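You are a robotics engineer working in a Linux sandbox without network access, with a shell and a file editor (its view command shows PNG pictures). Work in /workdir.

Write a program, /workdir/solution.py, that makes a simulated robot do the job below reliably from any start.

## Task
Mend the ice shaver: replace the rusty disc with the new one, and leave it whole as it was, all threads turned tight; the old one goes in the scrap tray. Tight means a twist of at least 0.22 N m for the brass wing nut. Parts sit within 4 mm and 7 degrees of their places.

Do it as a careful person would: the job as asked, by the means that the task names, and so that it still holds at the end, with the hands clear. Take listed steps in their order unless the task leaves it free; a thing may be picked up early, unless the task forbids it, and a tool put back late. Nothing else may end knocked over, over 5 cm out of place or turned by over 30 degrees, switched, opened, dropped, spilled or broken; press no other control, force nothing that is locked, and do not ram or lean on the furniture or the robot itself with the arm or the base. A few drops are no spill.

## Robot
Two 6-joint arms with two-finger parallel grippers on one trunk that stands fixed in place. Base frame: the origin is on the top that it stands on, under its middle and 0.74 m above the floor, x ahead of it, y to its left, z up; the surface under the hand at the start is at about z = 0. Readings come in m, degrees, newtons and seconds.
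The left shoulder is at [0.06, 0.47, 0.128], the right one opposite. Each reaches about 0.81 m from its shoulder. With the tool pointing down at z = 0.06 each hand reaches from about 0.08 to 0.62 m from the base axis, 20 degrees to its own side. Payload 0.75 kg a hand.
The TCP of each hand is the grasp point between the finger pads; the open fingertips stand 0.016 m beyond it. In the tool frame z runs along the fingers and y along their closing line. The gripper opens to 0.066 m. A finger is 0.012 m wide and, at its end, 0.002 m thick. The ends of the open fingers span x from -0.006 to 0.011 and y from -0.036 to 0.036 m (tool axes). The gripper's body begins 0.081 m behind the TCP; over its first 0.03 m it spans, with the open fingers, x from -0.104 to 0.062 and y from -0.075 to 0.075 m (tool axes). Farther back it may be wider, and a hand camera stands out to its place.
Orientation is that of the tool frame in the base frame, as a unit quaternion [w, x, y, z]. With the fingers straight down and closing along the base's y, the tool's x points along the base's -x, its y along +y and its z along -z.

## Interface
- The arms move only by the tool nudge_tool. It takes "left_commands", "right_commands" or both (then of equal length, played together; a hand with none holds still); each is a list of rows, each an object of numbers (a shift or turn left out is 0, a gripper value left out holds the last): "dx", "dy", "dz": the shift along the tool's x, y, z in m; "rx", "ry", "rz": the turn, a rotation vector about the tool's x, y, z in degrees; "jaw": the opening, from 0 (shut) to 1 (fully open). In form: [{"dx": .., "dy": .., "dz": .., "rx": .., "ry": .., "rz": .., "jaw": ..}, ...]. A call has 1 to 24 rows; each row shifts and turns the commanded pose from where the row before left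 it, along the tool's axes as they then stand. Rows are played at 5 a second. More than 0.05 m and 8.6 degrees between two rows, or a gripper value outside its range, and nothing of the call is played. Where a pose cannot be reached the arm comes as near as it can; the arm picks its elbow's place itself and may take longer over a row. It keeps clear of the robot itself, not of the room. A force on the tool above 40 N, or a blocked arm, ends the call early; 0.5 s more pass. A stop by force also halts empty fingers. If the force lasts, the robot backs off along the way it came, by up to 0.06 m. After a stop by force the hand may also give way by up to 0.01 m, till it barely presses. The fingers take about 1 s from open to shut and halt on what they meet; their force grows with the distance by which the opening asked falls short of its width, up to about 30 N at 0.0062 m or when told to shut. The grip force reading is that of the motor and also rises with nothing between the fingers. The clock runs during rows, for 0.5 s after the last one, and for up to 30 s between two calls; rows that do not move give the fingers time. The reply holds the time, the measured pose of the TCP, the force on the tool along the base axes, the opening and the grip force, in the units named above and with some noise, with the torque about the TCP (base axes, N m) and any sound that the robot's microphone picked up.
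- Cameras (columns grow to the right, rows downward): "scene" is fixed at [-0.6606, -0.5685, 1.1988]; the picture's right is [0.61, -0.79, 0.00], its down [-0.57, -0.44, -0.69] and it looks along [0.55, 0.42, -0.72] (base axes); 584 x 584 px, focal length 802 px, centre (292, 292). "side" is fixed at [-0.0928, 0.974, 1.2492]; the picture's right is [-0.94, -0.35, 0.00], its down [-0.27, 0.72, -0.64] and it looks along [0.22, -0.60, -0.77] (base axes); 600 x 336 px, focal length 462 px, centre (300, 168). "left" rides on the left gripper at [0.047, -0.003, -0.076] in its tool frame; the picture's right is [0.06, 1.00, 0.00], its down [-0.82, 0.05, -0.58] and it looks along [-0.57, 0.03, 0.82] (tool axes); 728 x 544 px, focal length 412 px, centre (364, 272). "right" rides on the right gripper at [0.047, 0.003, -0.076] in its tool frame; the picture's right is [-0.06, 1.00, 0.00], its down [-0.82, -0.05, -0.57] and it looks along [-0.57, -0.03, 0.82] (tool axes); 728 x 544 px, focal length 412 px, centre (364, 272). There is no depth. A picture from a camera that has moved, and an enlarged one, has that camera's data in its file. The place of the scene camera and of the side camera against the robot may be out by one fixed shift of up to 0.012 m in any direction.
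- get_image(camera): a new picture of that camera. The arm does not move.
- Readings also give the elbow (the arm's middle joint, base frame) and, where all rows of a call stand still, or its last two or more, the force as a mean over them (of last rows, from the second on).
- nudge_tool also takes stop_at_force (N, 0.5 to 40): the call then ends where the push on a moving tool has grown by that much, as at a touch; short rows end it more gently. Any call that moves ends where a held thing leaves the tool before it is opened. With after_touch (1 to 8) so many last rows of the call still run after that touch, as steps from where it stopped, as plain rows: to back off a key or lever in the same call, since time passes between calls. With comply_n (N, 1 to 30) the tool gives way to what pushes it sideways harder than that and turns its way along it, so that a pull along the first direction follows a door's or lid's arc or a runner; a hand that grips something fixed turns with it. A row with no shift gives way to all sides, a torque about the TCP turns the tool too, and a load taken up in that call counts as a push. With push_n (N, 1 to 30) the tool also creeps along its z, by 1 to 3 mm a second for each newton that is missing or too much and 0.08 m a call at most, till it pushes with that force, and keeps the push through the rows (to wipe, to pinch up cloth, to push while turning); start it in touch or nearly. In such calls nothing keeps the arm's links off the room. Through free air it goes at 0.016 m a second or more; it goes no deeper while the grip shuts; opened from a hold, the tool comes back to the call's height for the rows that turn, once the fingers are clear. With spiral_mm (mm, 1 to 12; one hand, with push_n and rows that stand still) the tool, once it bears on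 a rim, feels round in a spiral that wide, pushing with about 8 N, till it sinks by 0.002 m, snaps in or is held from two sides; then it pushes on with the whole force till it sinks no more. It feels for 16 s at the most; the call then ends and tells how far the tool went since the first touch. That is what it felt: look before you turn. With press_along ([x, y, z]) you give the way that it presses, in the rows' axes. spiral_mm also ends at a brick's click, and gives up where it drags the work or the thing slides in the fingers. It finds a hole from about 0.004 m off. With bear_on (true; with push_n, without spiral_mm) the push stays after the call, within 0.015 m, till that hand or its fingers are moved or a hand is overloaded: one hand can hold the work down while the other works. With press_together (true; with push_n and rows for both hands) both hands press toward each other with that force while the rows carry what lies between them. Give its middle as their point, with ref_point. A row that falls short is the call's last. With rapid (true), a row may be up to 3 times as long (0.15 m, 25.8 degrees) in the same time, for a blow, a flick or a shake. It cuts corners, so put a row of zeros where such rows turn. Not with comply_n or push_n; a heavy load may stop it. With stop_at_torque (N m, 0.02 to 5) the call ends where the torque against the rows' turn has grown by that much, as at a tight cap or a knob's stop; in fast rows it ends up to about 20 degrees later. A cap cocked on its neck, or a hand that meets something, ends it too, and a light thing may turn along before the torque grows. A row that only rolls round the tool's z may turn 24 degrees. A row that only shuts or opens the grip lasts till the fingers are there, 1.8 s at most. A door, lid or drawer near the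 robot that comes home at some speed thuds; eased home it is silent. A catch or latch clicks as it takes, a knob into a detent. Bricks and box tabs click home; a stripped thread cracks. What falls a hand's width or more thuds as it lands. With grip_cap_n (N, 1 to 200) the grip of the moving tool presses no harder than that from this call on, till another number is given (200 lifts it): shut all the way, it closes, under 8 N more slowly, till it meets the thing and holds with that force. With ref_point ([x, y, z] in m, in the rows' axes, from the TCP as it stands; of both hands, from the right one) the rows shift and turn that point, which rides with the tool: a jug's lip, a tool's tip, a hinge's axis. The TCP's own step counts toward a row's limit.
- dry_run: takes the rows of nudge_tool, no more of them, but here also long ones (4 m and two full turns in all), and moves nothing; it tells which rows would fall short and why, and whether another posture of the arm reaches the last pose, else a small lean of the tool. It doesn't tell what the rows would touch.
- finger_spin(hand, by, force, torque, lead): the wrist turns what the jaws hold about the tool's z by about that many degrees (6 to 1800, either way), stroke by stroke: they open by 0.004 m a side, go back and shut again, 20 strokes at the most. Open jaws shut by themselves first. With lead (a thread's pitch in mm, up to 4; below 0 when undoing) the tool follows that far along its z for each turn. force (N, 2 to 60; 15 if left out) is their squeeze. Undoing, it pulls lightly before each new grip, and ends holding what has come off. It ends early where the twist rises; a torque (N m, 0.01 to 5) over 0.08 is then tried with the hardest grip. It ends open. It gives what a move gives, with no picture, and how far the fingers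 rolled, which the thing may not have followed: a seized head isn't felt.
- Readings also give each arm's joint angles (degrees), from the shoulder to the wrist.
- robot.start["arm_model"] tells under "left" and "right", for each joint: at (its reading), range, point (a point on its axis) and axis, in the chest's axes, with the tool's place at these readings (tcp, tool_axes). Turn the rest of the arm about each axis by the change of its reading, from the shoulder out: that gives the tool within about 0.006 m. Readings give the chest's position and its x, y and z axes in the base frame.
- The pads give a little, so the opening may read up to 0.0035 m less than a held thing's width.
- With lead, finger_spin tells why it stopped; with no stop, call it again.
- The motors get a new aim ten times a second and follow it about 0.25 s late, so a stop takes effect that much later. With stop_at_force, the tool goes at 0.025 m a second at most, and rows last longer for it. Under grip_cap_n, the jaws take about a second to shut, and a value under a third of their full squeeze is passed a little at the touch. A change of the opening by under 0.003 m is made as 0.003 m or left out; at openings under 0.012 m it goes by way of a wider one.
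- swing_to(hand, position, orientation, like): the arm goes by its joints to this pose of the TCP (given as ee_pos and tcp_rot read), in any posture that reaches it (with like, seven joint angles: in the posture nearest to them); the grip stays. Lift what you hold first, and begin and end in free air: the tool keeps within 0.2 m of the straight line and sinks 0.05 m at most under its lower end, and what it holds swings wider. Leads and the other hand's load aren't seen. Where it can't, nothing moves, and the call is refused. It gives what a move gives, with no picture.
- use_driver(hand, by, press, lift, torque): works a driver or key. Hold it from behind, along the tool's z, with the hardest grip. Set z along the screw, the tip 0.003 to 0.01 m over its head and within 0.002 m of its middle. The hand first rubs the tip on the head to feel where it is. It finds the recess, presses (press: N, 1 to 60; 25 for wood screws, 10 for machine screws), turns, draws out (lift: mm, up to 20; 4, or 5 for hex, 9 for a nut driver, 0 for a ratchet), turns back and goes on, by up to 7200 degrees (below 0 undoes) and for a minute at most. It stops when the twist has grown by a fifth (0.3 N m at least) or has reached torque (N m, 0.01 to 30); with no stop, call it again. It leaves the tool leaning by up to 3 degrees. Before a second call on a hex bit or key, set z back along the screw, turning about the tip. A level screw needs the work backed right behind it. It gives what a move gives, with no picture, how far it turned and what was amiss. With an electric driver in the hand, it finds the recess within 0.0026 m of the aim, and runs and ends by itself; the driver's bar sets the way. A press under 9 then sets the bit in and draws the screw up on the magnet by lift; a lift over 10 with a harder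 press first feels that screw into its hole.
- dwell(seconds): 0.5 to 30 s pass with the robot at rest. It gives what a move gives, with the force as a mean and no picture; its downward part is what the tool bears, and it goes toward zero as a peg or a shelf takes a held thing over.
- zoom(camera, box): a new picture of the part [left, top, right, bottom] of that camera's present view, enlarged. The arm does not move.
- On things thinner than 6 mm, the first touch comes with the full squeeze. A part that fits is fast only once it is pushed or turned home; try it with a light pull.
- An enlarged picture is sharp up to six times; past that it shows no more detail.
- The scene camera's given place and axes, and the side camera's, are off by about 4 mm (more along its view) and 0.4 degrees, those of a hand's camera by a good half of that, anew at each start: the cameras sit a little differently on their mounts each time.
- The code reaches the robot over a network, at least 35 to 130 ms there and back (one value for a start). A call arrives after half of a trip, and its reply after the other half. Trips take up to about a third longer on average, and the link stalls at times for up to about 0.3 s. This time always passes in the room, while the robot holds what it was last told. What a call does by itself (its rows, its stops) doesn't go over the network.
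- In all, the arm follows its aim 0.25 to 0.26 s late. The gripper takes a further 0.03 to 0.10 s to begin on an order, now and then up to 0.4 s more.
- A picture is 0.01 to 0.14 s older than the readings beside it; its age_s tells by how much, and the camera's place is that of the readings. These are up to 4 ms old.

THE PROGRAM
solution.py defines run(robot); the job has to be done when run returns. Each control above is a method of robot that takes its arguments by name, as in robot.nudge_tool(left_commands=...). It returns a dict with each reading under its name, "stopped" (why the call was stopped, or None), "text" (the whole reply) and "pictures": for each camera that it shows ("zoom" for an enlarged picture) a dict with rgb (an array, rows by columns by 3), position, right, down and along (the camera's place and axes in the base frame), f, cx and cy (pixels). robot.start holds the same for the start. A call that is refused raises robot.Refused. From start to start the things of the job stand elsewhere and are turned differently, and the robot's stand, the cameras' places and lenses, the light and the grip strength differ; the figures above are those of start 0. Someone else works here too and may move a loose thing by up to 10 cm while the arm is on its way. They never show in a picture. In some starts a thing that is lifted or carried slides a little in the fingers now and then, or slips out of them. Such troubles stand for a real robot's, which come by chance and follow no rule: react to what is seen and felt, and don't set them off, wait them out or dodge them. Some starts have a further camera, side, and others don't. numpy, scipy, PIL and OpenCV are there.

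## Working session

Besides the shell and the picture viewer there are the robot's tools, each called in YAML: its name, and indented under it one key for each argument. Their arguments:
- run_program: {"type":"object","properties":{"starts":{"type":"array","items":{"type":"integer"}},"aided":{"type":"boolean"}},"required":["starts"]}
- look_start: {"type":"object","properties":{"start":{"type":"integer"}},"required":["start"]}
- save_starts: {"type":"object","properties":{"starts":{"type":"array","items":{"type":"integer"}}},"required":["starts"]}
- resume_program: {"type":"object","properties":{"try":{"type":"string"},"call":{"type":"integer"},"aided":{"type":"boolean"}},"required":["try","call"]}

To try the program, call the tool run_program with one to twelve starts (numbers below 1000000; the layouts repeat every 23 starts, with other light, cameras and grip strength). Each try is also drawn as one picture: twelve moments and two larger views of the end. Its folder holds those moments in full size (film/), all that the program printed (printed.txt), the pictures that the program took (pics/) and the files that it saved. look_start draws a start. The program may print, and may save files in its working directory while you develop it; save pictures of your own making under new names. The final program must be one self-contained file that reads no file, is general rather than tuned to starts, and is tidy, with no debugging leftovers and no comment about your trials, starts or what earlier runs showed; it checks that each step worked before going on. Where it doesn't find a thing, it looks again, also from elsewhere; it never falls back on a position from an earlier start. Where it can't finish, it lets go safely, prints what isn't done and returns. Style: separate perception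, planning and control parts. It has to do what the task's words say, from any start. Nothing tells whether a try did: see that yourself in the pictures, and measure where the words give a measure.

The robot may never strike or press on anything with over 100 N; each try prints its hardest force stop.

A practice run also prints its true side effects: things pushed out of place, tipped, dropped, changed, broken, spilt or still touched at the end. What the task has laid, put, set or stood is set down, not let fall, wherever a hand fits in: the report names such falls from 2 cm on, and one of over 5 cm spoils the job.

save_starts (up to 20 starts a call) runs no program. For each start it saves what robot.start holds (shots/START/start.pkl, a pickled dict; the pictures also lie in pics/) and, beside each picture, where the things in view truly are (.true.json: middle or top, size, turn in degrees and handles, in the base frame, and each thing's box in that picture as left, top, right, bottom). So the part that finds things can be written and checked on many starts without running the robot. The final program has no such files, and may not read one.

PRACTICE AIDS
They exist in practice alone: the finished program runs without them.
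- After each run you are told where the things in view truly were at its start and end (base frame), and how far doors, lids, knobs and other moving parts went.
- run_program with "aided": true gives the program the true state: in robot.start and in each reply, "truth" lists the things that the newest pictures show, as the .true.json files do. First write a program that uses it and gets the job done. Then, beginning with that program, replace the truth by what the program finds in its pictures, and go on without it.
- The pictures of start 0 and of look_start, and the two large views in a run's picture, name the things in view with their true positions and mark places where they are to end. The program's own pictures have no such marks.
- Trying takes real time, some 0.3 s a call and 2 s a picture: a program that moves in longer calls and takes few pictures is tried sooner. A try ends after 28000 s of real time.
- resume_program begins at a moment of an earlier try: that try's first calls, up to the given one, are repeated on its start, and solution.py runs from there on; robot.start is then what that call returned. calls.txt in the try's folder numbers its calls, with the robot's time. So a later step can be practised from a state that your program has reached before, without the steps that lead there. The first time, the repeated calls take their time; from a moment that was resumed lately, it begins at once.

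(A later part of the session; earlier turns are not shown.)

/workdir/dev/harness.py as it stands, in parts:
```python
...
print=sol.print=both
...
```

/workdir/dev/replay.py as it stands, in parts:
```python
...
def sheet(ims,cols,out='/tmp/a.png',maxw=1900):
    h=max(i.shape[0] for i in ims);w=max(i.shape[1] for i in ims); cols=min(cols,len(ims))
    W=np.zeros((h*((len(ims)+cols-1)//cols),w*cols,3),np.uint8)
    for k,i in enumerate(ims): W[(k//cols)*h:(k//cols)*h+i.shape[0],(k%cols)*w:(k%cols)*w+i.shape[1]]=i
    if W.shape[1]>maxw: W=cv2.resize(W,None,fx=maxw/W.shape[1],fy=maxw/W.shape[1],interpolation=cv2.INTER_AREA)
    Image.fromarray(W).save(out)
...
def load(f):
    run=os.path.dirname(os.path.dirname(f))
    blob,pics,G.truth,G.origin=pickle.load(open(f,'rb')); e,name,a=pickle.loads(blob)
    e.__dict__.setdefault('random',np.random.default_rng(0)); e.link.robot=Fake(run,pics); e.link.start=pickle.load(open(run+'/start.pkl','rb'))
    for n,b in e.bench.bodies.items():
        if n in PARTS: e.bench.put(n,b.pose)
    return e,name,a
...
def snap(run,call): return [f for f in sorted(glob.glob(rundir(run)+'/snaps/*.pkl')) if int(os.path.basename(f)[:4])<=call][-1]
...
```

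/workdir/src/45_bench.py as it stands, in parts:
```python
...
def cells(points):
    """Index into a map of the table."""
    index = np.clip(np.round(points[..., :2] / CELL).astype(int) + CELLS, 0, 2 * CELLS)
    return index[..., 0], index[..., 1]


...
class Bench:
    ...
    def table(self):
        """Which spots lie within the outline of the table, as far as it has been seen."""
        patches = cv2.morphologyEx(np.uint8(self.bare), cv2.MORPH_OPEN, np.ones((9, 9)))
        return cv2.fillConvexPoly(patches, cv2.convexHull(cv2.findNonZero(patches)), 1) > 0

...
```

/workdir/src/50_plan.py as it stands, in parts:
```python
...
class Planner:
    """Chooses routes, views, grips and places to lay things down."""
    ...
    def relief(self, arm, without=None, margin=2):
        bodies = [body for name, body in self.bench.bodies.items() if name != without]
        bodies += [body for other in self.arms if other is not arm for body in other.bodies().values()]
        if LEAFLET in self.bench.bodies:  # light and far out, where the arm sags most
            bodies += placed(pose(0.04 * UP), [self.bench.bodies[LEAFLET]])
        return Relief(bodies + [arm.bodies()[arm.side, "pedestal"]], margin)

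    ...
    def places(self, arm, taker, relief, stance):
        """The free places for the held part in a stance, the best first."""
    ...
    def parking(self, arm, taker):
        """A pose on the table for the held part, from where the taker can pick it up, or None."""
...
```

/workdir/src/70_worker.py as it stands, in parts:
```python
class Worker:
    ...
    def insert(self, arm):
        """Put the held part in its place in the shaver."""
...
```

run_program:
  starts: [234,235,236,237,238,239]
  aided: true

```text
start 234: the program ran to its end; ended at 1238 s after 815 calls; force stops 0; side effects: none; picture: runs/039_start234/film.png
truly, at the start (base frame, m): new disc middle [0.244, 0.453, 0.009], turned -126.0 degrees; ice drum middle [0.13, 0.1, 0.112], turned -90.0 degrees; press spindle middle [0.13, 0.1, 0.146], turned -90.0 degrees; cross bar middle [0.13, 0.1, 0.163], turned -90.0 degrees; hand wheel middle [0.13, 0.099, 0.206], turned -90.0 degrees; brass wing nut middle [0.13, 0.178, 0.174], turned -90.0 degrees; brass wing nut middle [0.13, 0.022, 0.173], turned -90.0 degrees; shave tray top [0.21, -0.27, 0.004], turned -90.0 degrees; shaver leaflet middle [0.497, 0.367, 0.133], turned -93.0 degrees; scrap tray middle [0.21, -0.27, 0.011], turned -90.0 degrees
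truly, at the end (base frame, m): new disc middle [0.244, 0.453, 0.009], turned -126.0 degrees; ice drum middle [0.204, 0.29, 0.026], turned -90.0 degrees; press spindle middle [0.061, 0.699, 0.054], turned -120.0 degrees; cross bar middle [0.215, 0.698, 0.013], turned -150.0 degrees; hand wheel middle [0.4, 0.665, 0.021], turned 89.0 degrees; brass wing nut middle [0.238, 0.637, 0.012], turned -89.0 degrees; brass wing nut middle [0.235, 0.374, 0.007], turned -29.0 degrees; rusty disc middle [0.299, 0.194, 0.009], turned -90.0 degrees; shave tray top [0.21, -0.27, 0.004], turned -90.0 degrees; shaver leaflet middle [0.497, 0.367, 0.133], turned -93.0 degrees; scrap tray middle [0.21, -0.27, 0.011], turned -90.0 degrees
107: DROP hand wheel from (166.4 371.9 25.2 y19.1 t0.4) -> [ 174.0  369.0   24.0] tilt 6 yaw 25
107:     dropped
261: DROP right wing nut from (130.3 428.9 17.8 y-75.9 t0.2) -> [ 130.0  428.0   12.0] tilt 0 yaw -81
261:     dropped
390: DROP left wing nut from (155.3 449.1 45.3 y36.5 t0.4) -> [ 159.0  457.0   12.0] tilt 69 yaw 66
390:     dropped
442:     the left hand cannot get at the left wing nut
465:     the fingers did not close on the left wing nut as they should
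537: DROP cross bar from (242.6 490.0 44.4 y-40.6 t0.3) -> [ 252.0  481.0   19.0] tilt 8 yaw -53
537:     dropped
641: DROP press spindle from (58.0 624.8 33.4 y-63.3 t0.1) -> [  50.0  627.0   63.0] tilt 26 yaw -61
641:     dropped
713: DROP ice drum from (158.9 538.1 30.2 y31.6 t0.2) -> [ 168.0  538.0   26.0] tilt 0 yaw 4
713:     dropped
779: DROP rusty disc from (166.4 278.5 30.4 y-48.2 t0.2) -> [ 163.0  282.0   12.0] tilt 3 yaw -53
779:     dropped
815: ALL OFF

start 235: the program ran to its end; ended at 2111 s after 1058 calls; force stops 0; side effects: shave drum is still touched; picture: runs/039_start235/film.png
truly, at the start (base frame, m): new disc middle [0.181, 0.299, 0.009], turned 151.0 degrees; ice drum middle [0.13, 0.1, 0.112], turned -90.0 degrees; press spindle middle [0.13, 0.1, 0.146], turned -90.0 degrees; cross bar middle [0.13, 0.1, 0.163], turned -90.0 degrees; hand wheel middle [0.13, 0.099, 0.206], turned -90.0 degrees; brass wing nut middle [0.13, 0.178, 0.174], turned -90.0 degrees; brass wing nut middle [0.13, 0.022, 0.173], turned -90.0 degrees; shave tray top [0.21, -0.27, 0.004], turned -90.0 degrees; shaver leaflet middle [0.4, 0.528, 0.133], turned -83.0 degrees; scrap tray middle [0.21, -0.27, 0.011], turned -90.0 degrees
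truly, at the end (base frame, m): new disc middle [0.181, 0.299, 0.009], turned 151.0 degrees; ice drum middle [0.026, 0.637, 0.296], turned -79.0 degrees; press spindle middle [0.533, 0.253, 0.054], turned 0.0 degrees; cross bar middle [0.448, 0.134, 0.013], turned -60.0 degrees; hand wheel middle [0.018, 0.648, 0.021], turned -120.0 degrees; brass wing nut middle [0.051, 0.645, 0.013], turned -127.0 degrees; brass wing nut middle [0.378, 0.16, 0.012], turned 17.0 degrees; rusty disc middle [0.13, 0.1, 0.091], turned -90.0 degrees; shave tray top [0.21, -0.27, 0.004], turned -90.0 degrees; scrap tray middle [0.21, -0.27, 0.011], turned -90.0 degrees
107: DROP hand wheel from (107.0 196.9 25.3 y-30.5 t0.1) -> [ 113.0  193.0   24.0] tilt 6 yaw -27
107:     dropped
259: DROP right wing nut from (142.8 180.0 18.8 y37.4 t0.2) -> [ 143.0  182.0   12.0] tilt 0 yaw 32
259:     dropped
382: DROP left wing nut from (205.2 148.1 26.1 y-26.4 t0.2) -> [ 218.0  144.0   13.0] tilt 87 yaw -9
382:     dropped
432:     the left hand cannot get at the left wing nut
457:     the left wing nut is not where it was
470:     the left wing nut is not where it was
496:     the left wing nut is not where it was
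570: DROP cross bar from (-132.0 49.6 20.2 y-9.7 t0.3) -> [-134.0   51.0   22.0] tilt 6 yaw -6
570:     dropped
689:     the left hand fell short
706:     the right hand cannot get at the cross bar
769: DROP press spindle from (251.4 87.9 29.1 y81.9 t0.3) -> [ 253.0  106.0   61.0] tilt 15 yaw 87
769:     dropped
833: DROP ice drum from (340.2 161.7 20.8 y-46.4 t0.2) -> [ 341.0  158.0   34.0] tilt 9 yaw -44
833:     dropped
877:     no room on the table for the ice drum
901:     no room on the table for the ice drum
925:     no room on the table for the ice drum
949:     no room on the table for the ice drum
1010:     no room on the table for the ice drum
1034:     no room on the table for the ice drum
1058:     no room on the table for the ice drum
1058: NOT RECOVERED take off the ice drum

start 236: the program ran to its end; ended at 1293 s after 828 calls; force stops 0; side effects: none; picture: runs/039_start236/film.png
truly, at the start (base frame, m): new disc middle [0.118, 0.289, 0.009], turned 125.0 degrees; ice drum middle [0.08, 0.1, 0.112], turned -90.0 degrees; press spindle middle [0.08, 0.1, 0.146], turned -90.0 degrees; cross bar middle [0.08, 0.1, 0.163], turned -90.0 degrees; hand wheel middle [0.08, 0.099, 0.206], turned -90.0 degrees; brass wing nut middle [0.08, 0.178, 0.174], turned -90.0 degrees; brass wing nut middle [0.08, 0.022, 0.173], turned -90.0 degrees; shave tray top [0.16, -0.27, 0.004], turned -90.0 degrees; shaver leaflet middle [0.34, 0.341, 0.133], turned -89.0 degrees; scrap tray middle [0.16, -0.27, 0.011], turned -90.0 degrees
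truly, at the end (base frame, m): new disc middle [0.118, 0.289, 0.009], turned 125.0 degrees; ice drum middle [0.465, 0.603, 0.026], turned -47.0 degrees; press spindle middle [0.358, 0.636, 0.054], turned -120.0 degrees; cross bar middle [0.128, 0.757, 0.013], turned 0.0 degrees; hand wheel middle [0.226, 0.626, 0.021], turned 90.0 degrees; brass wing nut middle [0.146, 0.669, 0.008], turned 131.0 degrees; brass wing nut middle [0.021, 0.244, 0.012], turned -1.0 degrees; rusty disc middle [0.284, 0.733, 0.009], turned -150.0 degrees; shave tray top [0.16, -0.27, 0.004], turned -90.0 degrees; scrap tray middle [0.16, -0.27, 0.011], turned -90.0 degrees; shaver leaflet middle [0.34, 0.341, 0.133], turned -89.0 degrees
104: DROP hand wheel from (87.4 132.2 14.4 y22.5 t0.0) -> [  93.0  132.0   24.0] tilt 6 yaw 21
104:     dropped
309: DROP right wing nut from (-136.3 187.9 18.9 y-96.1 t0.3) -> [-151.0  193.0   12.0] tilt 0 yaw 139
309:     dropped
365:     the left hand cannot get at the right wing nut
503: DROP left wing nut from (98.1 576.7 17.5 y48.4 t0.2) -> [  99.0  577.0   12.0] tilt 0 yaw 47
503:     dropped
572: DROP cross bar from (40.7 607.6 29.5 y60.0 t0.4) -> [  48.0  622.0   13.0] tilt 0 yaw 68
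572:     dropped
644: DROP press spindle from (66.9 550.0 30.5 y82.2 t0.2) -> [  64.0  538.0   59.0] tilt 12 yaw 80
644:     dropped
713: DROP ice drum from (343.6 564.1 18.2 y76.6 t0.1) -> [ 343.0  564.0   33.0] tilt 9 yaw 78
713:     dropped
783: DROP rusty disc from (276.0 607.1 19.5 y0.8 t0.2) -> [ 275.0  606.0   17.0] tilt 10 yaw 1
783:     dropped
828: ALL OFF

start 237: the program ran to its end; ended at 1949 s after 1068 calls; force stops 0; side effects: none; picture: runs/039_start237/film.png
truly, at the start (base frame, m): new disc middle [0.138, 0.299, 0.009], turned -24.0 degrees; ice drum middle [0.08, 0.1, 0.112], turned -90.0 degrees; press spindle middle [0.08, 0.1, 0.146], turned -90.0 degrees; cross bar middle [0.08, 0.1, 0.163], turned -90.0 degrees; hand wheel middle [0.08, 0.099, 0.206], turned -90.0 degrees; brass wing nut middle [0.08, 0.178, 0.174], turned -90.0 degrees; brass wing nut middle [0.08, 0.022, 0.173], turned -90.0 degrees; shave tray top [0.16, -0.27, 0.004], turned -90.0 degrees; shaver leaflet middle [0.333, 0.432, 0.133], turned -93.0 degrees; scrap tray middle [0.16, -0.27, 0.011], turned -90.0 degrees
truly, at the end (base frame, m): new disc middle [0.138, 0.3, 0.009], turned -24.0 degrees; ice drum middle [0.284, 0.731, 0.026], turned -20.0 degrees; press spindle middle [0.164, 0.671, 0.054], turned -47.0 degrees; cross bar middle [-0.027, 0.694, 0.013], turned -150.0 degrees; hand wheel middle [-0.02, 0.262, 0.021], turned -50.0 degrees; brass wing nut middle [0.055, 0.265, 0.012], turned -120.0 degrees; brass wing nut middle [0.249, 0.142, 0.012], turned -91.0 degrees; rusty disc middle [-0.064, 0.119, 0.009], turned 45.0 degrees; shave tray top [0.16, -0.27, 0.004], turned -90.0 degrees; scrap tray middle [0.16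, -0.27, 0.011], turned -90.0 degrees
109: DROP hand wheel from (65.0 147.4 26.2 y86.2 t0.2) -> [  68.0  147.0   28.0] tilt 11 yaw 87
109:     dropped
262:     stopped in row 1 (left hand): the held thing left the tool; the commanded pose is now the measured one
451: DROP left wing nut from (-180.9 166.3 21.0 y33.7 t0.1) -> [-181.0  167.0   12.0] tilt 0 yaw 24
451:     dropped
552: DROP cross bar from (-129.7 79.0 46.8 y-13.0 t0.4) -> [-132.0   77.0   23.0] tilt 7 yaw -16
552:     dropped
662:     the right hand does not find the cross bar
778:     the right hand does not find the cross bar
782:     the right hand fell short
785:     the right hand fell short
871: DROP press spindle from (-100.9 70.4 47.5 y71.2 t0.1) -> [-98.0  80.0  56.0] tilt 2 yaw 72
871:     dropped
955: DROP ice drum from (139.4 609.7 19.1 y50.1 t0.2) -> [ 141.0  610.0   33.0] tilt 9 yaw 50
955:     dropped
1023: DROP rusty disc from (-135.5 185.0 26.2 y-60.9 t0.6) -> [-136.0  184.0   22.0] tilt 13 yaw -60
1023:     dropped
1068: ALL OFF

start 238: the program ran to its end; ended at 1190 s after 806 calls; force stops 0; side effects: none; picture: runs/039_start238/film.png
truly, at the start (base frame, m): new disc middle [0.29, 0.147, 0.009], turned -37.0 degrees; ice drum middle [0.13, 0.05, 0.112], turned -90.0 degrees; press spindle middle [0.13, 0.05, 0.146], turned -90.0 degrees; cross bar middle [0.13, 0.05, 0.163], turned -90.0 degrees; hand wheel middle [0.13, 0.049, 0.206], turned -90.0 degrees; brass wing nut middle [0.13, 0.128, 0.174], turned -90.0 degrees; brass wing nut middle [0.13, -0.028, 0.173], turned -90.0 degrees; rusty disc middle [0.13, 0.05, 0.091], turned -90.0 degrees; shave tray top [0.21, -0.32, 0.004], turned -90.0 degrees; scrap tray middle [0.21, -0.32, 0.011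], turned -90.0 degrees; shaver leaflet middle [0.502, 0.358, 0.133], turned -96.0 degrees
truly, at the end (base frame, m): new disc middle [0.29, 0.147, 0.009], turned -36.0 degrees; ice drum middle [0.326, 0.263, 0.026], turned 163.0 degrees; press spindle middle [0.085, 0.242, 0.054], turned -134.0 degrees; cross bar middle [0.301, 0.468, 0.013], turned -30.0 degrees; hand wheel middle [0.217, 0.267, 0.021], turned 176.0 degrees; brass wing nut middle [0.289, 0.397, 0.012], turned -90.0 degrees; brass wing nut middle [0.277, 0.336, 0.012], turned -89.0 degrees; rusty disc middle [0.313, 0.576, 0.009], turned 90.0 degrees; shave tray top [0.21, -0.32, 0.004], turned -90.0 degrees; scrap tray middle [0.21, -0.32, 0.011], turned -90.0 degrees; shaver leaflet middle [0.502, 0.358, 0.133], turned -96.0 degrees
110: DROP hand wheel from (158.7 150.2 26.4 y-74.0 t0.1) -> [ 157.0  163.0   24.0] tilt 5 yaw -75
110:     dropped
265: DROP right wing nut from (27.7 193.9 18.7 y66.8 t0.3) -> [  30.0  195.0   12.0] tilt 0 yaw 56
265:     dropped
458: DROP left wing nut from (144.0 318.9 30.5 y10.9 t0.2) -> [ 145.0  323.0   12.0] tilt 0 yaw 23
458:     dropped
522: DROP cross bar from (148.3 190.1 26.5 y56.1 t0.4) -> [ 151.0  189.0   24.0] tilt 7 yaw 56
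522:     dropped
590: DROP press spindle from (82.4 135.7 45.1 y-40.0 t0.1) -> [  86.0  134.0   55.0] tilt 2 yaw -40
590:     dropped
663: DROP ice drum from (130.9 72.8 26.4 y-7.9 t0.1) -> [ 133.0   69.0   29.0] tilt 4 yaw -7
663:     dropped
758: DROP rusty disc from (144.3 430.7 33.5 y82.1 t0.6) -> [ 143.0  428.0   31.0] tilt 13 yaw 81
758:     dropped
806: ALL OFF

start 239: the program ran to its end; ended at 1066 s after 505 calls; force stops 0; side effects: shave wheel is still touched; picture: runs/039_start239/film.png
truly, at the start (base frame, m): new disc middle [0.042, 0.28, 0.009], turned -177.0 degrees; ice drum middle [0.13, 0.1, 0.112], turned -90.0 degrees; press spindle middle [0.13, 0.1, 0.146], turned -90.0 degrees; cross bar middle [0.13, 0.1, 0.163], turned -90.0 degrees; hand wheel middle [0.13, 0.099, 0.206], turned -90.0 degrees; brass wing nut middle [0.13, 0.178, 0.174], turned -90.0 degrees; brass wing nut middle [0.13, 0.022, 0.173], turned -90.0 degrees; shave tray top [0.21, -0.27, 0.004], turned -90.0 degrees; shaver leaflet middle [0.368, 0.54, 0.133], turned -84.0 degrees; scrap tray middle [0.21, -0.27, 0.011], turned -90.0 degrees
truly, at the end (base frame, m): new disc middle [0.042, 0.28, 0.009], turned -177.0 degrees; ice drum middle [0.13, 0.1, 0.112], turned -90.0 degrees; press spindle middle [0.13, 0.1, 0.146], turned -90.0 degrees; cross bar middle [0.13, 0.1, 0.163], turned -90.0 degrees; hand wheel middle [-0.03, 0.672, 0.321], turned -40.0 degrees; brass wing nut middle [0.13, 0.178, 0.174], turned -90.0 degrees; brass wing nut middle [-0.058, 0.655, 0.313], turned -1.0 degrees; rusty disc middle [0.13, 0.1, 0.091], turned -90.0 degrees; shave tray top [0.21, -0.27, 0.004], turned -90.0 degrees; scrap tray middle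 [0.21, -0.27, 0.011], turned -90.0 degrees
105: DROP hand wheel from (-133.0 169.6 24.0 y-6.5 t0.4) -> [-139.0  166.0   28.0] tilt 11 yaw -4
105:     dropped
254: DROP right wing nut from (38.8 191.0 25.8 y47.2 t0.3) -> [  36.0  187.0   18.0] tilt 33 yaw 38
254:     dropped
381:     no room on the table for the hand wheel
409:     no room on the table for the hand wheel
433:     no room on the table for the hand wheel
457:     no room on the table for the hand wheel
481:     no room on the table for the hand wheel
505:     no room on the table for the hand wheel
505: NOT RECOVERED take off the right wing nut
```

```bash
cd /workdir; ./lg 039_start235 834 905 210 | grep -v "feel_to\|settle" | head -60
```

```text
  [ 837  1524] travel l (371.0 124.4 140.0 h-136.5 t0.0) 2 calls miss [ 0.9  1.3  1.2  0.0 -0.0  0.2] 0.1s
  [ 838  1524] locate l ice drum True (344.9 158.4 6.5 y-39.9 t9.0) true(341 158 -3 y-44 t9) err(-0.1 0.7 -1.9 y4) | 0.50 0.53 0.53 0.26 0.47 RUMMAGE best 0.98/198 6.4s
  [ 840  1533] travel l (362.3 126.6 151.1 h-129.9 t9.0) 2 calls miss [ 0.6  1.0 -1.8  0.2  0.1 -0.0] 0.1s
  [ 841  1533] locate l ice drum True (344.9 158.1 6.7 y-39.9 t9.1) true(341 158 -3 y-44 t9) err(-0.2 0.4 -1.7 y4) | drum 0.98/194 0.2s
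  [ 844  1538] travel l (371.6 125.6 92.1 h-129.9 t9.1) 2 calls miss [ 0.2  0.3 -0.4  0.1 -0.0  0.3] 0.1s
  [ 845  1538] locate l ice drum True (345.1 158.4 7.1 y-39.9 t8.9) true(341 158 -3 y-44 t9) err(0.1 0.7 -1.4 y4) | drum 0.96/182 0.2s
  [ 852  1544] jaws 1.8 (372.4 125.9 62.7 h-130.2 t8.9) F[ 1.7  0.8  0.5]
  [ 854  1546] check_load l ice drum True (342.1 156.8 51.2 y-31.0 t6.1) true(338 155 44 y-40 t9) err(1.4 2.6 -4.0 y-6) grip (46.7 -9.7 53.8 h-99.3 t2.7) | 0.77 0.78 0.77 0.78 0.78 /196 0.5s
  [ 855  1546] check_load l ice drum True (342.1 156.8 51.3 y-8.6 t6.2) true(339 155 45 y-40 t9) err(0.4 2.6 -3.9 y1) grip (39.5 -26.7 53.7 h-121.7 t2.6) | 0.76 0.76 0.76 0.77 0.77 /198 0.5s
  [ 855  1546] parking None 0.4s
  [ 858  1558] travel l (9.5 164.3 329.2 h-70.0 t0.0) 3 calls miss [-1.5 -4.9 -6.3  1.6  0.9 -0.4] 0.2s
  [ 859  1558] check_load l ice drum True (-32.6 150.8 285.5 y68.6 t1.2) true(-33 151 284 y20 t1) err(0.1 0.3 0.4 y4) grip (32.4 -34.8 49.9 h-138.2 t0.7) | 0.67 0.89 0.89 0.90 0.89 /237 0.6s
  [ 859  1558] parking None 0.4s
  [ 860  1564] travel l (9.5 164.3 329.2 h-130.0 t0.0) 1 calls miss [-0.6  0.5  2.4 -0.6 -0.3 -0.2] 0.1s
  [ 861  1564] check_load l ice drum True (-27.0 194.4 277.5 y8.4 t1.1) true(-27 193 276 y-40 t1) err(-0.0 0.9 0.4 y3) grip (32.4 -34.7 50.0 h-138.2 t0.6) | drum 0.90/236 0.2s
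  [ 861  1564] parking None 0.4s
  [ 862  1570] travel l (133.6 278.0 329.2 h-25.0 t0.0) 1 calls miss [ 1.9 -1.1 -3.1  0.3  0.6  0.2] 0.1s
  [ 863  1570] check_load l ice drum True (112.5 235.7 282.7 y113.0 t0.2) true(113 235 282 y65 t0) err(-0.6 0.7 0.6 y3) grip (32.3 -34.7 49.7 h-138.2 t0.5) | drum 0.95/221 0.2s
  [ 863  1570] parking None 0.4s
  [ 864  1577] travel l (133.6 278.0 329.2 h-85.0 t0.0) 1 calls miss [-4.4  2.9  5.3 -0.5 -1.0  0.0] 0.1s
  [ 865  1577] check_load l ice drum True (89.9 271.0 275.0 y53.2 t1.6) true(91 269 273 y5 t2) err(-0.6 1.5 0.9 y3) grip (32.3 -34.7 49.9 h-138.2 t0.6) | drum 0.91/235 0.2s
  [ 865  1577] parking None 0.4s
  [ 866  1583] travel l (141.0 446.3 329.2 h20.0 t0.0) 1 calls miss [ 2.0  1.9 -1.5 -0.2  0.0  0.1] 0.1s
  [ 867  1583] check_load l ice drum True (154.8 400.0 276.4 y158.0 t0.8) true(156 399 275 y110 t1) err(-0.8 1.0 0.3 y3) grip (32.0 -34.9 54.2 h-138.1 t0.9) | drum 0.94/145 0.2s
  [ 867  1583] parking None 0.4s
  [ 868  1589] travel l (141.0 446.3 329.2 h-40.0 t0.0) 1 calls miss [-3.5 -1.5  3.6  0.7 -0.5 -0.2] 0.1s
  [ 869  1589] check_load l ice drum True (113.4 410.9 271.8 y98.4 t1.3) true(114 409 271 y50 t1) err(0.0 1.9 -0.3 y3) grip (32.0 -34.9 54.7 h-138.2 t1.0) | drum 0.93/192 0.2s
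  [ 869  1589] parking None 0.4s
  [ 870  1596] travel l (27.2 570.4 329.2 h65.0 t0.0) 1 calls miss [-0.3  4.6 -2.5 -0.9 -0.2 -0.0] 0.1s
  [ 871  1596] check_load l ice drum True (70.1 546.3 276.6 y-156.9 t0.7) true(71 545 276 y155 t1) err(-0.6 1.3 -0.5 y3) grip (32.1 -34.9 54.6 h-138.1 t1.0) | drum 0.92/175 0.2s
  [ 871  1596] parking None 0.4s
  [ 872  1602] travel l (27.2 570.4 329.2 h5.0 t0.0) 1 calls miss [-1.3 -2.0  2.6  0.5 -0.3 -0.1] 0.1s
  [ 873  1602] check_load l ice drum True (32.1 524.6 272.3 y143.3 t1.4) true(33 523 272 y95 t1) err(-0.3 1.9 -0.8 y3) grip (32.1 -35.0 54.8 h-138.1 t0.9) | drum 0.95/194 0.2s
  [ 873  1602] parking None 0.4s
  [ 874  1608] travel l (-141.0 577.7 329.2 h110.0 t0.0) 1 calls miss [-2.9  2.7 -3.4 -0.6 -0.5  0.5] 0.1s
  [ 875  1608] check_load l ice drum True (-93.9 591.1 277.5 y-112.4 t0.4) true(-93 590 277 y-160 t0) err(-0.7 1.2 -0.6 y3) grip (32.1 -34.9 54.8 h-138.1 t1.0) | drum 0.93/215 0.2s
  [ 875  1608] parking None 0.4s
  [ 876  1614] travel l (-141.0 577.7 329.2 h50.0 t0.0) 1 calls miss [ 1.1 -2.9  3.5  0.4  0.1 -0.0] 0.1s
  [ 877  1614] check_load l ice drum True (-106.0 549.5 271.5 y-171.9 t1.2) true(-105 548 271 y140 t1) err(-0.7 2.0 -0.6 y3) grip (32.1 -35.0 54.5 h-138.1 t0.9) | drum 0.89/201 0.2s
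  [ 877  1614] parking None 0.4s
    no room on the table for the ice drum
  [ 879  1616] check_load l ice drum True (-106.1 549.6 271.3 y-171.9 t1.1) true(-105 548 271 y140 t1) err(-0.9 2.0 -0.8 y3) grip (32.1 -35.0 54.5 h-138.1 t0.9) | drum 0.91/200 0.2s
  [ 879  1616] parking None 0.4s
  [ 882  1631] travel l (9.5 164.3 329.2 h-70.0 t0.0) 3 calls miss [-3.5 -1.0  0.7 -0.1 -0.6  0.3] 0.2s
  [ 883  1631] check_load l ice drum True (-32.5 149.7 274.3 y67.8 t1.3) true(-32 148 272 y20 t2) err(-0.1 1.2 0.2 y3) grip (32.1 -35.0 54.7 h-138.1 t0.9) | drum 0.94/215 0.2s
  [ 883  1631] parking None 0.4s
  [ 884  1637] travel l (9.5 164.3 329.2 h-130.0 t0.0) 1 calls miss [ 1.6 -5.9 -3.2  1.4  0.8 -0.4] 0.1s
  [ 885  1637] check_load l ice drum True (-27.7 199.3 276.5 y8.5 t1.5) true(-28 199 275 y-40 t2) err(-0.3 0.7 0.4 y3) grip (32.1 -35.0 54.7 h-138.1 t0.9) | drum 0.86/215 0.2s
  [ 885  1637] parking None 0.4s
  [ 886  1643] travel l (133.6 278.0 329.2 h-25.0 t0.0) 1 calls miss [-4.1  1.2  3.7 -0.3 -1.4  0.3] 0.1s
  [ 887  1643] check_load l ice drum True (116.0 234.4 271.3 y112.8 t2.2) true(117 233 269 y65 t2) err(-0.0 1.1 0.2 y3) grip (32.1 -34.9 54.4 h-138.1 t0.8) | drum 0.96/200 0.2s
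  [ 887  1643] parking None 0.4s
  [ 888  1649] travel l (133.6 278.0 329.2 h-85.0 t0.0) 1 calls miss [ 2.7 -0.2 -3.2  0.7  0.8 -0.2] 0.1s
  [ 889  1649] check_load l ice drum True (84.4 273.5 277.3 y53.3 t0.8) true(84 272 276 y5 t1) err(0.1 1.5 0.2 y3) grip (32.1 -35.0 54.6 h-138.1 t0.9) | drum 0.92/214 0.2s
  [ 889  1649] parking None 0.3s
  [ 890  1656] travel l (141.0 446.3 329.2 h20.0 t0.0) 1 calls miss [-3.6 -0.9  4.6  0.3 -1.0  0.2] 0.1s
  [ 891  1656] check_load l ice drum True (159.4 402.2 269.9 y158.0 t2.0) true(160 401 268 y110 t2) err(0.3 1.5 -0.2 y3) grip (32.0 -35.0 54.7 h-138.2 t1.0) | drum 0.92/145 0.2s
  [ 891  1656] parking None 0.4s
  [ 892  1661] travel l (141.0 446.3 329.2 h-40.0 t0.0) 1 calls miss [ 2.7  1.1 -2.3 -0.1  0.7 -0.2] 0.1s
  [ 893  1661] check_load l ice drum True (108.4 409.1 276.4 y98.4 t0.7) true(109 407 275 y50 t1) err(-0.6 1.8 -0.7 y3) grip (32.0 -34.9 54.7 h-138.2 t1.0) | drum 0.93/192 0.2s
```

```bash
cd /workdir && ./lg 039_start239 300 385 210 | grep -v "feel_to\|settle" | head -50
```

```text
  [ 300   494] check_load l hand wheel True (-6.9 164.7 299.1 y-70.8 t0.5) true(-7 163 298 y-71 t1) err(-0.0 1.8 -1.6 y0) grip (3.1 -0.1 29.3 h0.3 t0.0) | wheel 0.93/476 0.3s
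  [ 300   494] parking (278.6 137.5 -1.8 y-90.3 t0.0) 0.2s
  [ 302   502] travel l (278.4 134.4 77.5 h-90.0 t0.0) 2 calls miss [-0.1 -1.5  0.3 -0.4 -0.6 -0.0] 0.2s
  [ 303   502] check_load l hand wheel True (278.3 139.3 48.0 y-90.2 t0.7) true(279 139 48 y-90 t0) err(-0.5 0.1 -2.8 y-0) grip (3.1 -0.1 29.3 h0.2 t0.0) | wheel 0.93/474 0.2s
  [ 305   508] travel l (-6.2 158.8 328.2 h-130.0 t0.0) 2 calls miss [ 1.1 -0.3 -2.0  0.2  0.7  0.1] 0.1s
  [ 306   508] check_load l hand wheel True (-4.9 161.3 300.9 y-130.6 t0.8) true(-5 160 300 y-130 t1) err(-0.1 1.4 -0.8 y-1) grip (3.2 -0.1 29.3 h0.4 t0.3) | wheel 0.92/468 0.3s
  [ 306   508] parking (50.6 545.5 -1.8 y-90.4 t0.0) 0.2s
  [ 309   520] travel l (50.5 542.3 77.4 h-90.0 t0.3) 3 calls miss [-2.2  1.5  0.0  0.7 -0.1 -0.1] 0.3s
  [ 310   520] check_load l hand wheel True (52.7 543.7 48.0 y-90.3 t0.6) true(53 544 50 y-90 t0) err(-0.2 -0.1 -3.7 y-0) grip (3.1 -0.1 29.4 h0.4 t0.1) | wheel 0.93/477 0.3s
  [ 314   534] travel l (118.0 272.6 328.2 h-25.0 t0.0) 4 calls miss [ 0.3 -0.3  1.2 -0.4  0.9 -0.1] 0.3s
  [ 315   534] check_load l hand wheel True (115.4 274.5 297.7 y-25.2 t1.1) true(115 273 296 y-25 t2) err(0.1 1.4 -2.1 y-0) grip (3.2 -0.1 29.3 h0.3 t0.1) | wheel 0.90/475 0.3s
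  [ 315   534] parking (86.6 317.5 -1.8 y-60.3 t0.0) 0.2s
  [ 317   540] travel l (88.1 314.7 77.5 h-60.0 t0.1) 2 calls miss [-0.8 -0.2  1.9 -0.2 -0.9  0.2] 0.2s
  [ 318   540] check_load l hand wheel True (86.9 317.8 46.2 y-60.5 t1.0) true(87 318 46 y-60 t1) err(0.2 -0.2 -1.5 y-1) grip (3.1 -0.1 29.4 h0.3 t0.1) | wheel 0.92/476 0.3s
  [ 320   547] travel l (118.0 272.6 328.2 h-85.0 t0.0) 2 calls miss [ 2.9 -3.1  1.8 -0.4 -0.3 -0.3] 0.2s
  [ 321   547] check_load l hand wheel True (114.8 279.0 297.1 y-85.0 t0.4) true(115 277 297 y-85 t0) err(-0.1 1.9 -2.7 y0) grip (3.1 -0.1 29.3 h0.2 t0.1) | wheel 0.93/472 0.3s
  [ 321   547] parking (-33.4 593.5 -1.8 y-120.2 t0.0) 0.2s
  [ 326   567] travel l (-35.1 590.9 77.5 h-120.0 t0.1) 5 calls miss [-2.4 -0.6  4.9  0.5  0.1  0.4] 0.4s
  [ 327   567] check_load l hand wheel True (-31.0 593.9 43.3 y-120.7 t0.7) true(-31 594 46 y-120 t0) err(-0.1 0.2 -4.5 y-1) grip (3.2 -0.1 29.3 h0.3 t0.3) | wheel 0.91/476 0.3s
  [ 331   582] travel l (125.3 440.8 328.2 h20.0 t0.0) 4 calls miss [ 3.3 -0.8 -3.5 -0.3  0.7 -0.5] 0.3s
  [ 332   582] check_load l hand wheel True (119.4 440.7 302.3 y20.2 t0.9) true(119 438 302 y20 t2) err(0.2 2.6 -3.4 y0) grip (3.2 -0.1 29.3 h0.3 t0.1) | wheel 0.91/477 0.3s
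  [ 332   582] parking (74.6 449.5 -1.8 y-90.3 t0.0) 0.2s
  [ 335   594] travel l (74.5 446.4 77.5 h-90.0 t0.1) 3 calls miss [-3.2  0.3  1.1  0.3 -0.3  0.7] 0.2s
  [ 336   594] check_load l hand wheel True (77.7 449.0 47.0 y-91.0 t0.5) true(78 449 48 y-91 t0) err(-0.2 0.2 -2.7 y-0) grip (3.2 -0.1 29.3 h0.3 t0.2) | wheel 0.92/474 0.3s
  [ 338   600] travel l (125.3 440.8 328.2 h-40.0 t0.0) 2 calls miss [ 5.1 -0.1  1.1  0.1 -0.6  0.3] 0.2s
  [ 339   600] check_load l hand wheel True (117.7 442.9 297.7 y-40.5 t0.5) true(118 441 299 y-40 t0) err(-0.2 2.0 -4.0 y-1) grip (3.2 -0.1 29.4 h0.2 t0.2) | wheel 0.92/471 0.3s
  [ 339   600] parking (50.6 641.5 -1.8 y-90.2 t0.0) 0.2s
  [ 342   611] travel l (50.4 638.4 77.6 h-90.0 t0.2) 3 calls miss [-2.4  0.8  3.4  0.5 -0.2  0.6] 0.2s
  [ 343   611] check_load l hand wheel True (52.9 640.5 44.8 y-90.8 t0.6) true(53 641 48 y-91 t0) err(-0.1 -0.3 -6.0 y0) grip (3.2 -0.1 29.3 h0.3 t0.2) | wheel 0.92/474 0.2s
  [ 347   626] travel l (11.6 564.9 328.2 h65.0 t0.0) 4 calls miss [ 6.9  2.2 -0.7 -0.3  0.1 -0.5] 0.3s
  [ 348   626] check_load l hand wheel True (3.3 560.1 299.4 y65.2 t0.5) true(3 557 301 y65 t1) err(0.2 3.0 -4.3 y0) grip (3.2 -0.1 29.4 h0.2 t0.2) | wheel 0.90/474 0.2s
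  [ 348   626] parking (-105.4 545.5 -1.8 y179.8 t0.0) 0.2s
  [ 351   635] travel l (-108.6 545.7 77.6 h180.0 t0.2) 3 calls miss [-0.3 -0.3  2.3  0.9  0.0  0.2] 0.2s
  [ 352   635] check_load l hand wheel True (-105.1 545.4 45.9 y179.5 t0.9) true(-104 545 47 y-180 t1) err(-1.0 0.7 -3.8 y-1) grip (3.3 -0.1 29.3 h0.3 t0.4) | wheel 0.91/466 0.3s
  [ 356   649] travel l (11.6 564.9 328.2 h5.0 t0.0) 4 calls miss [ 2.7  2.5 -2.3  0.2  0.0 -0.6] 0.3s
  [ 357   649] check_load l hand wheel True (5.7 562.2 301.1 y5.4 t0.3) true(6 559 303 y6 t1) err(-0.3 3.3 -4.7 y-1) grip (3.2 -0.1 29.4 h0.3 t0.2) | wheel 0.90/472 0.2s
  [ 357   649] parking (242.6 65.5 -1.8 y-120.3 t0.0) 0.2s
  [ 360   661] travel l (240.9 62.8 77.5 h-120.0 t0.2) 3 calls miss [ 1.3 -1.5 -0.7 -0.1 -0.2  0.1] 0.3s
  [ 361   661] check_load l hand wheel True (241.2 67.1 49.0 y-120.3 t0.3) true(242 67 49 y-120 t0) err(-0.7 0.1 -1.8 y-0) grip (3.3 -0.1 29.3 h0.3 t0.3) | wheel 0.91/473 0.2s
  [ 365   677] travel l (-156.7 572.3 328.2 h110.0 t0.0) 4 calls miss [ 1.6 -1.0  5.4  1.0  1.3  0.5] 0.7s
  [ 366   677] check_load l hand wheel True (-156.7 569.8 293.6 y109.3 t1.3) true(-156 567 295 y110 t1) err(-1.1 3.0 -5.2 y-1) grip (3.2 -0.1 29.3 h0.2 t0.3) | wheel 0.92/474 0.2s
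  [ 366   677] parking (362.6 149.5 -1.8 y-90.2 t0.0) 0.2s
  [ 370   692] travel l (362.4 146.3 77.5 h-90.0 t0.3) 4 calls miss [ 1.5  0.8  0.1  0.1  0.1  0.1] 0.9s
  [ 371   692] check_load l hand wheel True (361.1 148.7 48.0 y-90.3 t0.0) true(362 149 49 y-90 t1) err(-0.9 -0.3 -3.7 y-0) grip (3.2 -0.1 29.3 h0.2 t0.2) | wheel 0.93/474 0.2s
  [ 375   707] travel l (-156.7 572.3 328.2 h50.0 t0.0) 4 calls miss [-0.7  2.7  6.7  0.8  1.1  0.1] 1.0s
  [ 376   707] check_load l hand wheel True (-157.5 566.9 292.1 y49.6 t1.4) true(-157 563 294 y50 t1) err(-0.9 4.1 -4.6 y-0) grip (3.2 -0.1 29.4 h0.2 t0.2) | wheel 0.89/472 0.2s
  [ 376   707] parking (338.6 41.5 -1.8 y-90.2 t0.0) 0.2s
  [ 380   723] travel l (338.4 38.4 77.6 h-90.0 t0.2) 4 calls miss [-1.8  1.7  0.9 -0.1  0.2 -0.2] 1.0s
  [ 381   723] check_load l hand wheel True (340.4 39.9 47.4 y-89.9 t0.1) true(341 40 48 y-90 t1) err(-0.6 -0.1 -3.4 y0) grip (3.2 -0.2 29.3 h0.2 t0.3) | wheel 0.93/473 0.2s
    no room on the table for the hand wheel
```

```bash
cd /workdir && cat > dev/floor.py <<'E'
"""floor.py RUN CALL...: the map of the table at these calls"""
import sys; sys.path.insert(0,'/workdir/dev')
from replay import *
ims=[]
for c in sys.argv[2:]:
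    e,name,a=load(snap(sys.argv[1],int(c))); b=e.bench; pl=Planner(b,e.link.arms); arm=e.link.arms[0]
    rel=pl.relief(arm); im=np.zeros((*b.bare.shape,3),np.uint8); im[b.table()]=(60,60,60); im[b.bare]=(200,170,110)
    im[rel.heights>=0]=(200,40,40)
    if arm.load:
        room=pl.room(arm,rel); im[room>0]=(90,200,90); im[room>0.05]=(0,120,0)
        print(c,arm.load.name,'parking',pl.parking(arm,arm) is not None,[len(list(pl.places(arm,arm,rel,s))) for s in PARTS[arm.load.name].stances])
    im=np.ascontiguousarray(im[::-1,::-1]); im=cv2.resize(im,None,fx=2,fy=2,interpolation=cv2.INTER_NEAREST)
    for h in e.link.arms:
        i,j=cells(h.foot); cv2.circle(im,(int(2*(2*CELLS-j)),int(2*(2*CELLS-i))),int(2*pl.REACH/CELL),(255,255,255),1)
    ims.append(im[80:650])
sheet(ims,2)
E
python3 dev/floor.py 039_start235 560 855; grep -n "fell short\|cannot get" runs/039_start235/log.txt | head; ./lg 039_start235 600 706 190 | grep -v "feel_to\|settle\|jaws" | head -50
```

```text
0:   [   0     0] parking (186.1 118.9 -0.9 y-89.9 t0.0) 0.2s
0: 560 cross bar parking True [3596]
0:   [   0     0] parking (186.2 119.0 -0.8 y9.3 t0.0) 0.1s
0: 855 ice drum parking True [544]
233:    the left hand cannot get at the left wing nut
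355:    the left hand fell short
362:    the right hand cannot get at the cross bar
  [ 603  1098] travel l (-114.1 157.1 58.7 h90.7 t0.2) 5 calls miss [ 0.0 -1.0  2.1 -0.5  0.2  0.1] 0.4s
  [ 604  1098] locate l hand wheel True (-114.1 154.6 0.2 y-89.2 t0.3) true(-113 156 0 y-89 t0) err(-1.1 -1.3 -1.6 y-0) | wheel 0.80/403 0.2s
  [ 613  1107] check_load l hand wheel True (-112.7 156.8 49.7 y-89.5 t0.7) true(-112 157 49 y-90 t1) err(-0.9 -0.4 -2.1 y0) grip (-3.3 0.1 27.7 h-179.9 t0.1) | wheel 0.80/499 0.3s
  [ 614  1107] check_load l hand wheel True (-112.7 156.8 49.6 y-89.5 t0.7) true(-112 157 50 y-90 t1) err(-0.9 -0.4 -2.1 y0) grip (-3.3 0.1 27.7 h-179.9 t0.0) | wheel 0.81/499 0.3s
  [ 614  1107] parking (-125.8 202.9 -0.9 y89.9 t0.0) 0.2s
  [ 619  1126] travel l (-125.9 199.6 76.8 h-90.0 t0.0) 5 calls miss [ 0.0  0.6 -1.2 -0.2  0.1 -0.2] 0.4s
  [ 620  1126] check_load l hand wheel True (-125.9 202.3 50.3 y90.1 t0.2) true(-125 203 49 y90 t0) err(-0.9 -0.8 -1.4 y0) grip (-3.3 0.1 27.8 h-179.9 t0.2) | wheel 0.91/506 0.3s
  [ 622  1132] travel l (9.4 164.2 329.1 h-70.0 t0.0) 2 calls miss [-1.4 -1.0  1.3 -0.3 -0.3 -0.0] 0.2s
  [ 623  1132] check_load l hand wheel True (9.6 168.4 300.1 y110.0 t0.5) true(9 168 300 y110 t0) err(0.7 0.3 -1.6 y-0) grip (-3.3 0.1 27.7 h-179.9 t0.1) | wheel 0.91/506 0.4s
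  [ 623  1132] parking (66.2 562.9 -0.9 y89.9 t0.0) 0.2s
  [ 627  1147] travel l (66.1 559.6 76.8 h-90.0 t0.1) 4 calls miss [ 0.2 -1.3  1.5  0.2 -0.2 -0.1] 0.3s
  [ 628  1147] check_load l hand wheel True (65.9 564.0 47.6 y90.1 t0.4) true(66 562 48 y90 t0) err(-0.0 2.1 -2.2 y0) grip (-3.3 0.1 27.8 h-180.0 t0.2) | wheel 0.92/506 0.3s
  [ 631  1159] travel l (9.4 164.2 329.1 h-130.0 t0.0) 3 calls miss [ 3.8 -1.3 -4.3  1.0 -0.0  0.0] 0.3s
  [ 632  1159] check_load l hand wheel True (7.7 167.5 305.6 y49.9 t1.1) true(8 167 304 y50 t1) err(-0.2 0.9 -1.2 y-0) grip (-3.4 0.1 27.7 h-180.0 t0.2) | wheel 0.88/499 0.3s
  [ 632  1159] parking (114.2 310.9 -0.9 y-0.0 t0.0) 0.2s
  [ 635  1170] travel l (110.8 311.0 76.8 h-180.0 t0.2) 3 calls miss [ 0.5  0.3  1.6 -0.1 -0.1  0.1] 0.2s
  [ 636  1170] check_load l hand wheel True (113.6 310.6 47.5 y-0.2 t0.2) true(113 310 47 y0 t0) err(0.6 0.5 -1.2 y-0) grip (-3.4 0.1 27.7 h-180.0 t0.3) | wheel 0.91/492 0.3s
  [ 640  1185] travel l (133.6 277.9 329.1 h-25.0 t0.0) 4 calls miss [-0.2 -0.6  1.4 -0.2 -0.9 -0.2] 0.3s
  [ 641  1185] check_load l hand wheel True (131.0 279.7 298.4 y155.3 t2.3) true(130 279 297 y155 t3) err(0.4 1.1 -3.4 y0) grip (-4.2 0.1 29.2 h180.0 t3.2) | wheel 0.92/510 0.3s
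  [ 641  1185] parking (-41.8 598.9 -0.9 y120.0 t0.0) 0.4s
  [ 645  1200] travel l (-39.8 595.2 78.3 h-60.0 t3.2) 4 calls miss [-0.1 -0.2  1.2  0.2 -0.0 -0.6] 0.3s
  [ 646  1200] check_load l hand wheel True (-41.3 598.2 46.4 y120.7 t3.7) true(-41 597 43 y121 t4) err(-0.9 2.3 -2.4 y-0) grip (-5.1 0.1 30.4 h179.9 t6.8) | wheel 0.93/494 0.2s
  [ 649  1210] travel l (133.6 277.9 329.1 h-85.0 t0.0) 3 calls miss [ 2.2 -1.4 -2.2  0.4  0.3 -0.7] 0.2s
  [ 650  1210] check_load l hand wheel True (131.4 280.6 300.5 y95.9 t7.4) true(131 282 294 y96 t7) err(0.1 1.0 -2.4 y-0) grip (-5.2 0.1 30.4 h179.8 t6.9) | wheel 0.92/496 0.3s
  [ 650  1210] parking (90.2 466.9 -0.9 y-89.8 t0.0) 0.3s
  [ 653  1222] travel l (90.3 472.1 79.5 h90.0 t6.9) 3 calls miss [ 0.5 -0.7  0.5  0.1 -0.2  0.3] 0.2s
  [ 654  1222] check_load l hand wheel True (89.4 467.6 48.5 y-90.2 t0.3) true(90 466 48 y-90 t0) err(-0.4 1.6 -2.2 y-0) grip (-5.2 0.1 30.4 h180.0 t7.0) | wheel 0.93/496 0.2s
  [ 656  1229] travel l (140.9 446.1 329.1 h20.0 t0.0) 2 calls miss [-1.2 -2.7  0.3  0.1  0.1 -0.3] 0.1s
  [ 657  1229] check_load l hand wheel True (140.8 448.4 297.9 y-159.7 t6.9) true(139 446 292 y-160 t7) err(-0.4 1.6 -2.0 y0) grip (-5.1 0.0 30.5 h180.0 t6.8) | wheel 0.90/495 0.2s
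  [ 657  1229] parking (54.2 646.9 -0.9 y90.0 t0.0) 0.2s
  [ 661  1243] travel l (54.1 641.8 79.6 h-90.0 t6.8) 4 calls miss [ 0.0  1.1  0.4  0.3 -0.1 -0.6] 0.2s
  [ 662  1243] check_load l hand wheel True (54.0 645.6 48.8 y90.7 t0.6) true(55 644 49 y91 t0) err(-0.9 1.8 -2.9 y-0) grip (-5.2 0.1 30.4 h179.9 t7.0) | wheel 0.93/497 0.2s
  [ 665  1253] travel l (140.9 446.1 329.1 h-40.0 t0.0) 3 calls miss [ 2.3 -1.5 -2.5 -0.1  0.7 -0.9] 0.2s
  [ 666  1253] check_load l hand wheel True (139.5 447.3 298.4 y140.9 t14.6) true(136 449 286 y141 t15) err(-0.3 1.3 -2.0 y-0) grip (-7.5 0.1 32.3 h179.9 t14.2) | wheel 0.92/496 0.2s
  [ 666  1253] parking (-149.8 634.9 -0.9 y90.1 t0.0) 0.2s
  [ 671  1272] travel l (-149.9 627.4 81.4 h-90.0 t14.2) 5 calls miss [-0.7  1.1  1.0  0.4 -0.0  0.3] 0.3s
  [ 672  1272] check_load l hand wheel True (-149.1 633.5 48.1 y89.8 t0.6) true(-147 632 49 y90 t0) err(-2.1 1.7 -2.6 y-0) grip (-7.6 0.1 32.2 h180.0 t14.4) | wheel 0.92/496 0.2s
  [ 676  1287] travel l (27.2 570.3 329.1 h65.0 t0.0) 4 calls miss [-0.5 -0.0  0.4  0.4  0.2  0.2] 0.2s
  [ 677  1287] check_load l hand wheel True (28.0 570.7 295.7 y-115.1 t14.1) true(26 565 284 y-115 t14) err(-0.1 1.5 -2.7 y-0) grip (-7.6 0.1 32.1 h180.0 t14.4) | wheel 0.90/496 0.2s
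  [ 677  1287] parking (-113.8 550.9 -0.9 y-30.0 t0.0) 0.2s
  [ 679  1294] travel l (-120.4 554.7 81.2 h150.0 t14.4) 2 calls miss [ 0.7 -0.3 -0.2  0.1  0.1  0.4] 0.1s
  [ 680  1294] check_load l hand wheel True (-115.0 551.4 49.0 y-30.3 t2.1) true(-113 549 47 y-30 t2) err(-1.4 2.1 -1.8 y-0) grip (-8.2 0.0 32.2 h179.9 t16.7) | wheel 0.91/491 0.2s
  [ 689  1303] locate l hand wheel True (-113.4 550.0 -0.7 y-30.1 t0.2) true(-112 548 0 y-30 t0) err(-1.4 2.1 -2.5 y-0) | 0.77 0.77 0.77 0.59 0.54 RUMMAGE best 0.79/25 7.3s
    the left hand fell short
  [ 701  1335] travel l (-134.8 41.3 118.1 h-95.4 t5.8) 6 calls miss [-0.6 -1.3 -0.3 -0.2 -0.1  0.0] 0.3s
  [ 702  1335] locate l cross bar True (-142.3 45.6 4.5 y178.1 t1.4) true(-142 45 0 y-2 t0) err(-0.4 0.3 4.5 y0) | 0.34 0.29 0.09 0.38 0.19 RUMMAGE best 0.88/213 6.1s
  [ 704  1344] TEXT ["left hand out of reach, approached as far as the arm can: row 4 (row 4: the arm would meet the robot's body; short by 0.003 m and 0.0 degrees)"]
  [ 704  1344] travel l (-142.5 42.1 53.9 h-91.9 t1.4) 1 calls miss [ -5.4   0.3 -55.3  -3.5  -0.2   1.9] 0.1s
  [ 706  1349] travel l (9.4 164.2 329.1 h-70.0 t0.0) 2 calls miss [ 0.4 -0.9 -0.9  0.6  0.0  0.6] 0.1s
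    the right hand cannot get at the cross bar
```

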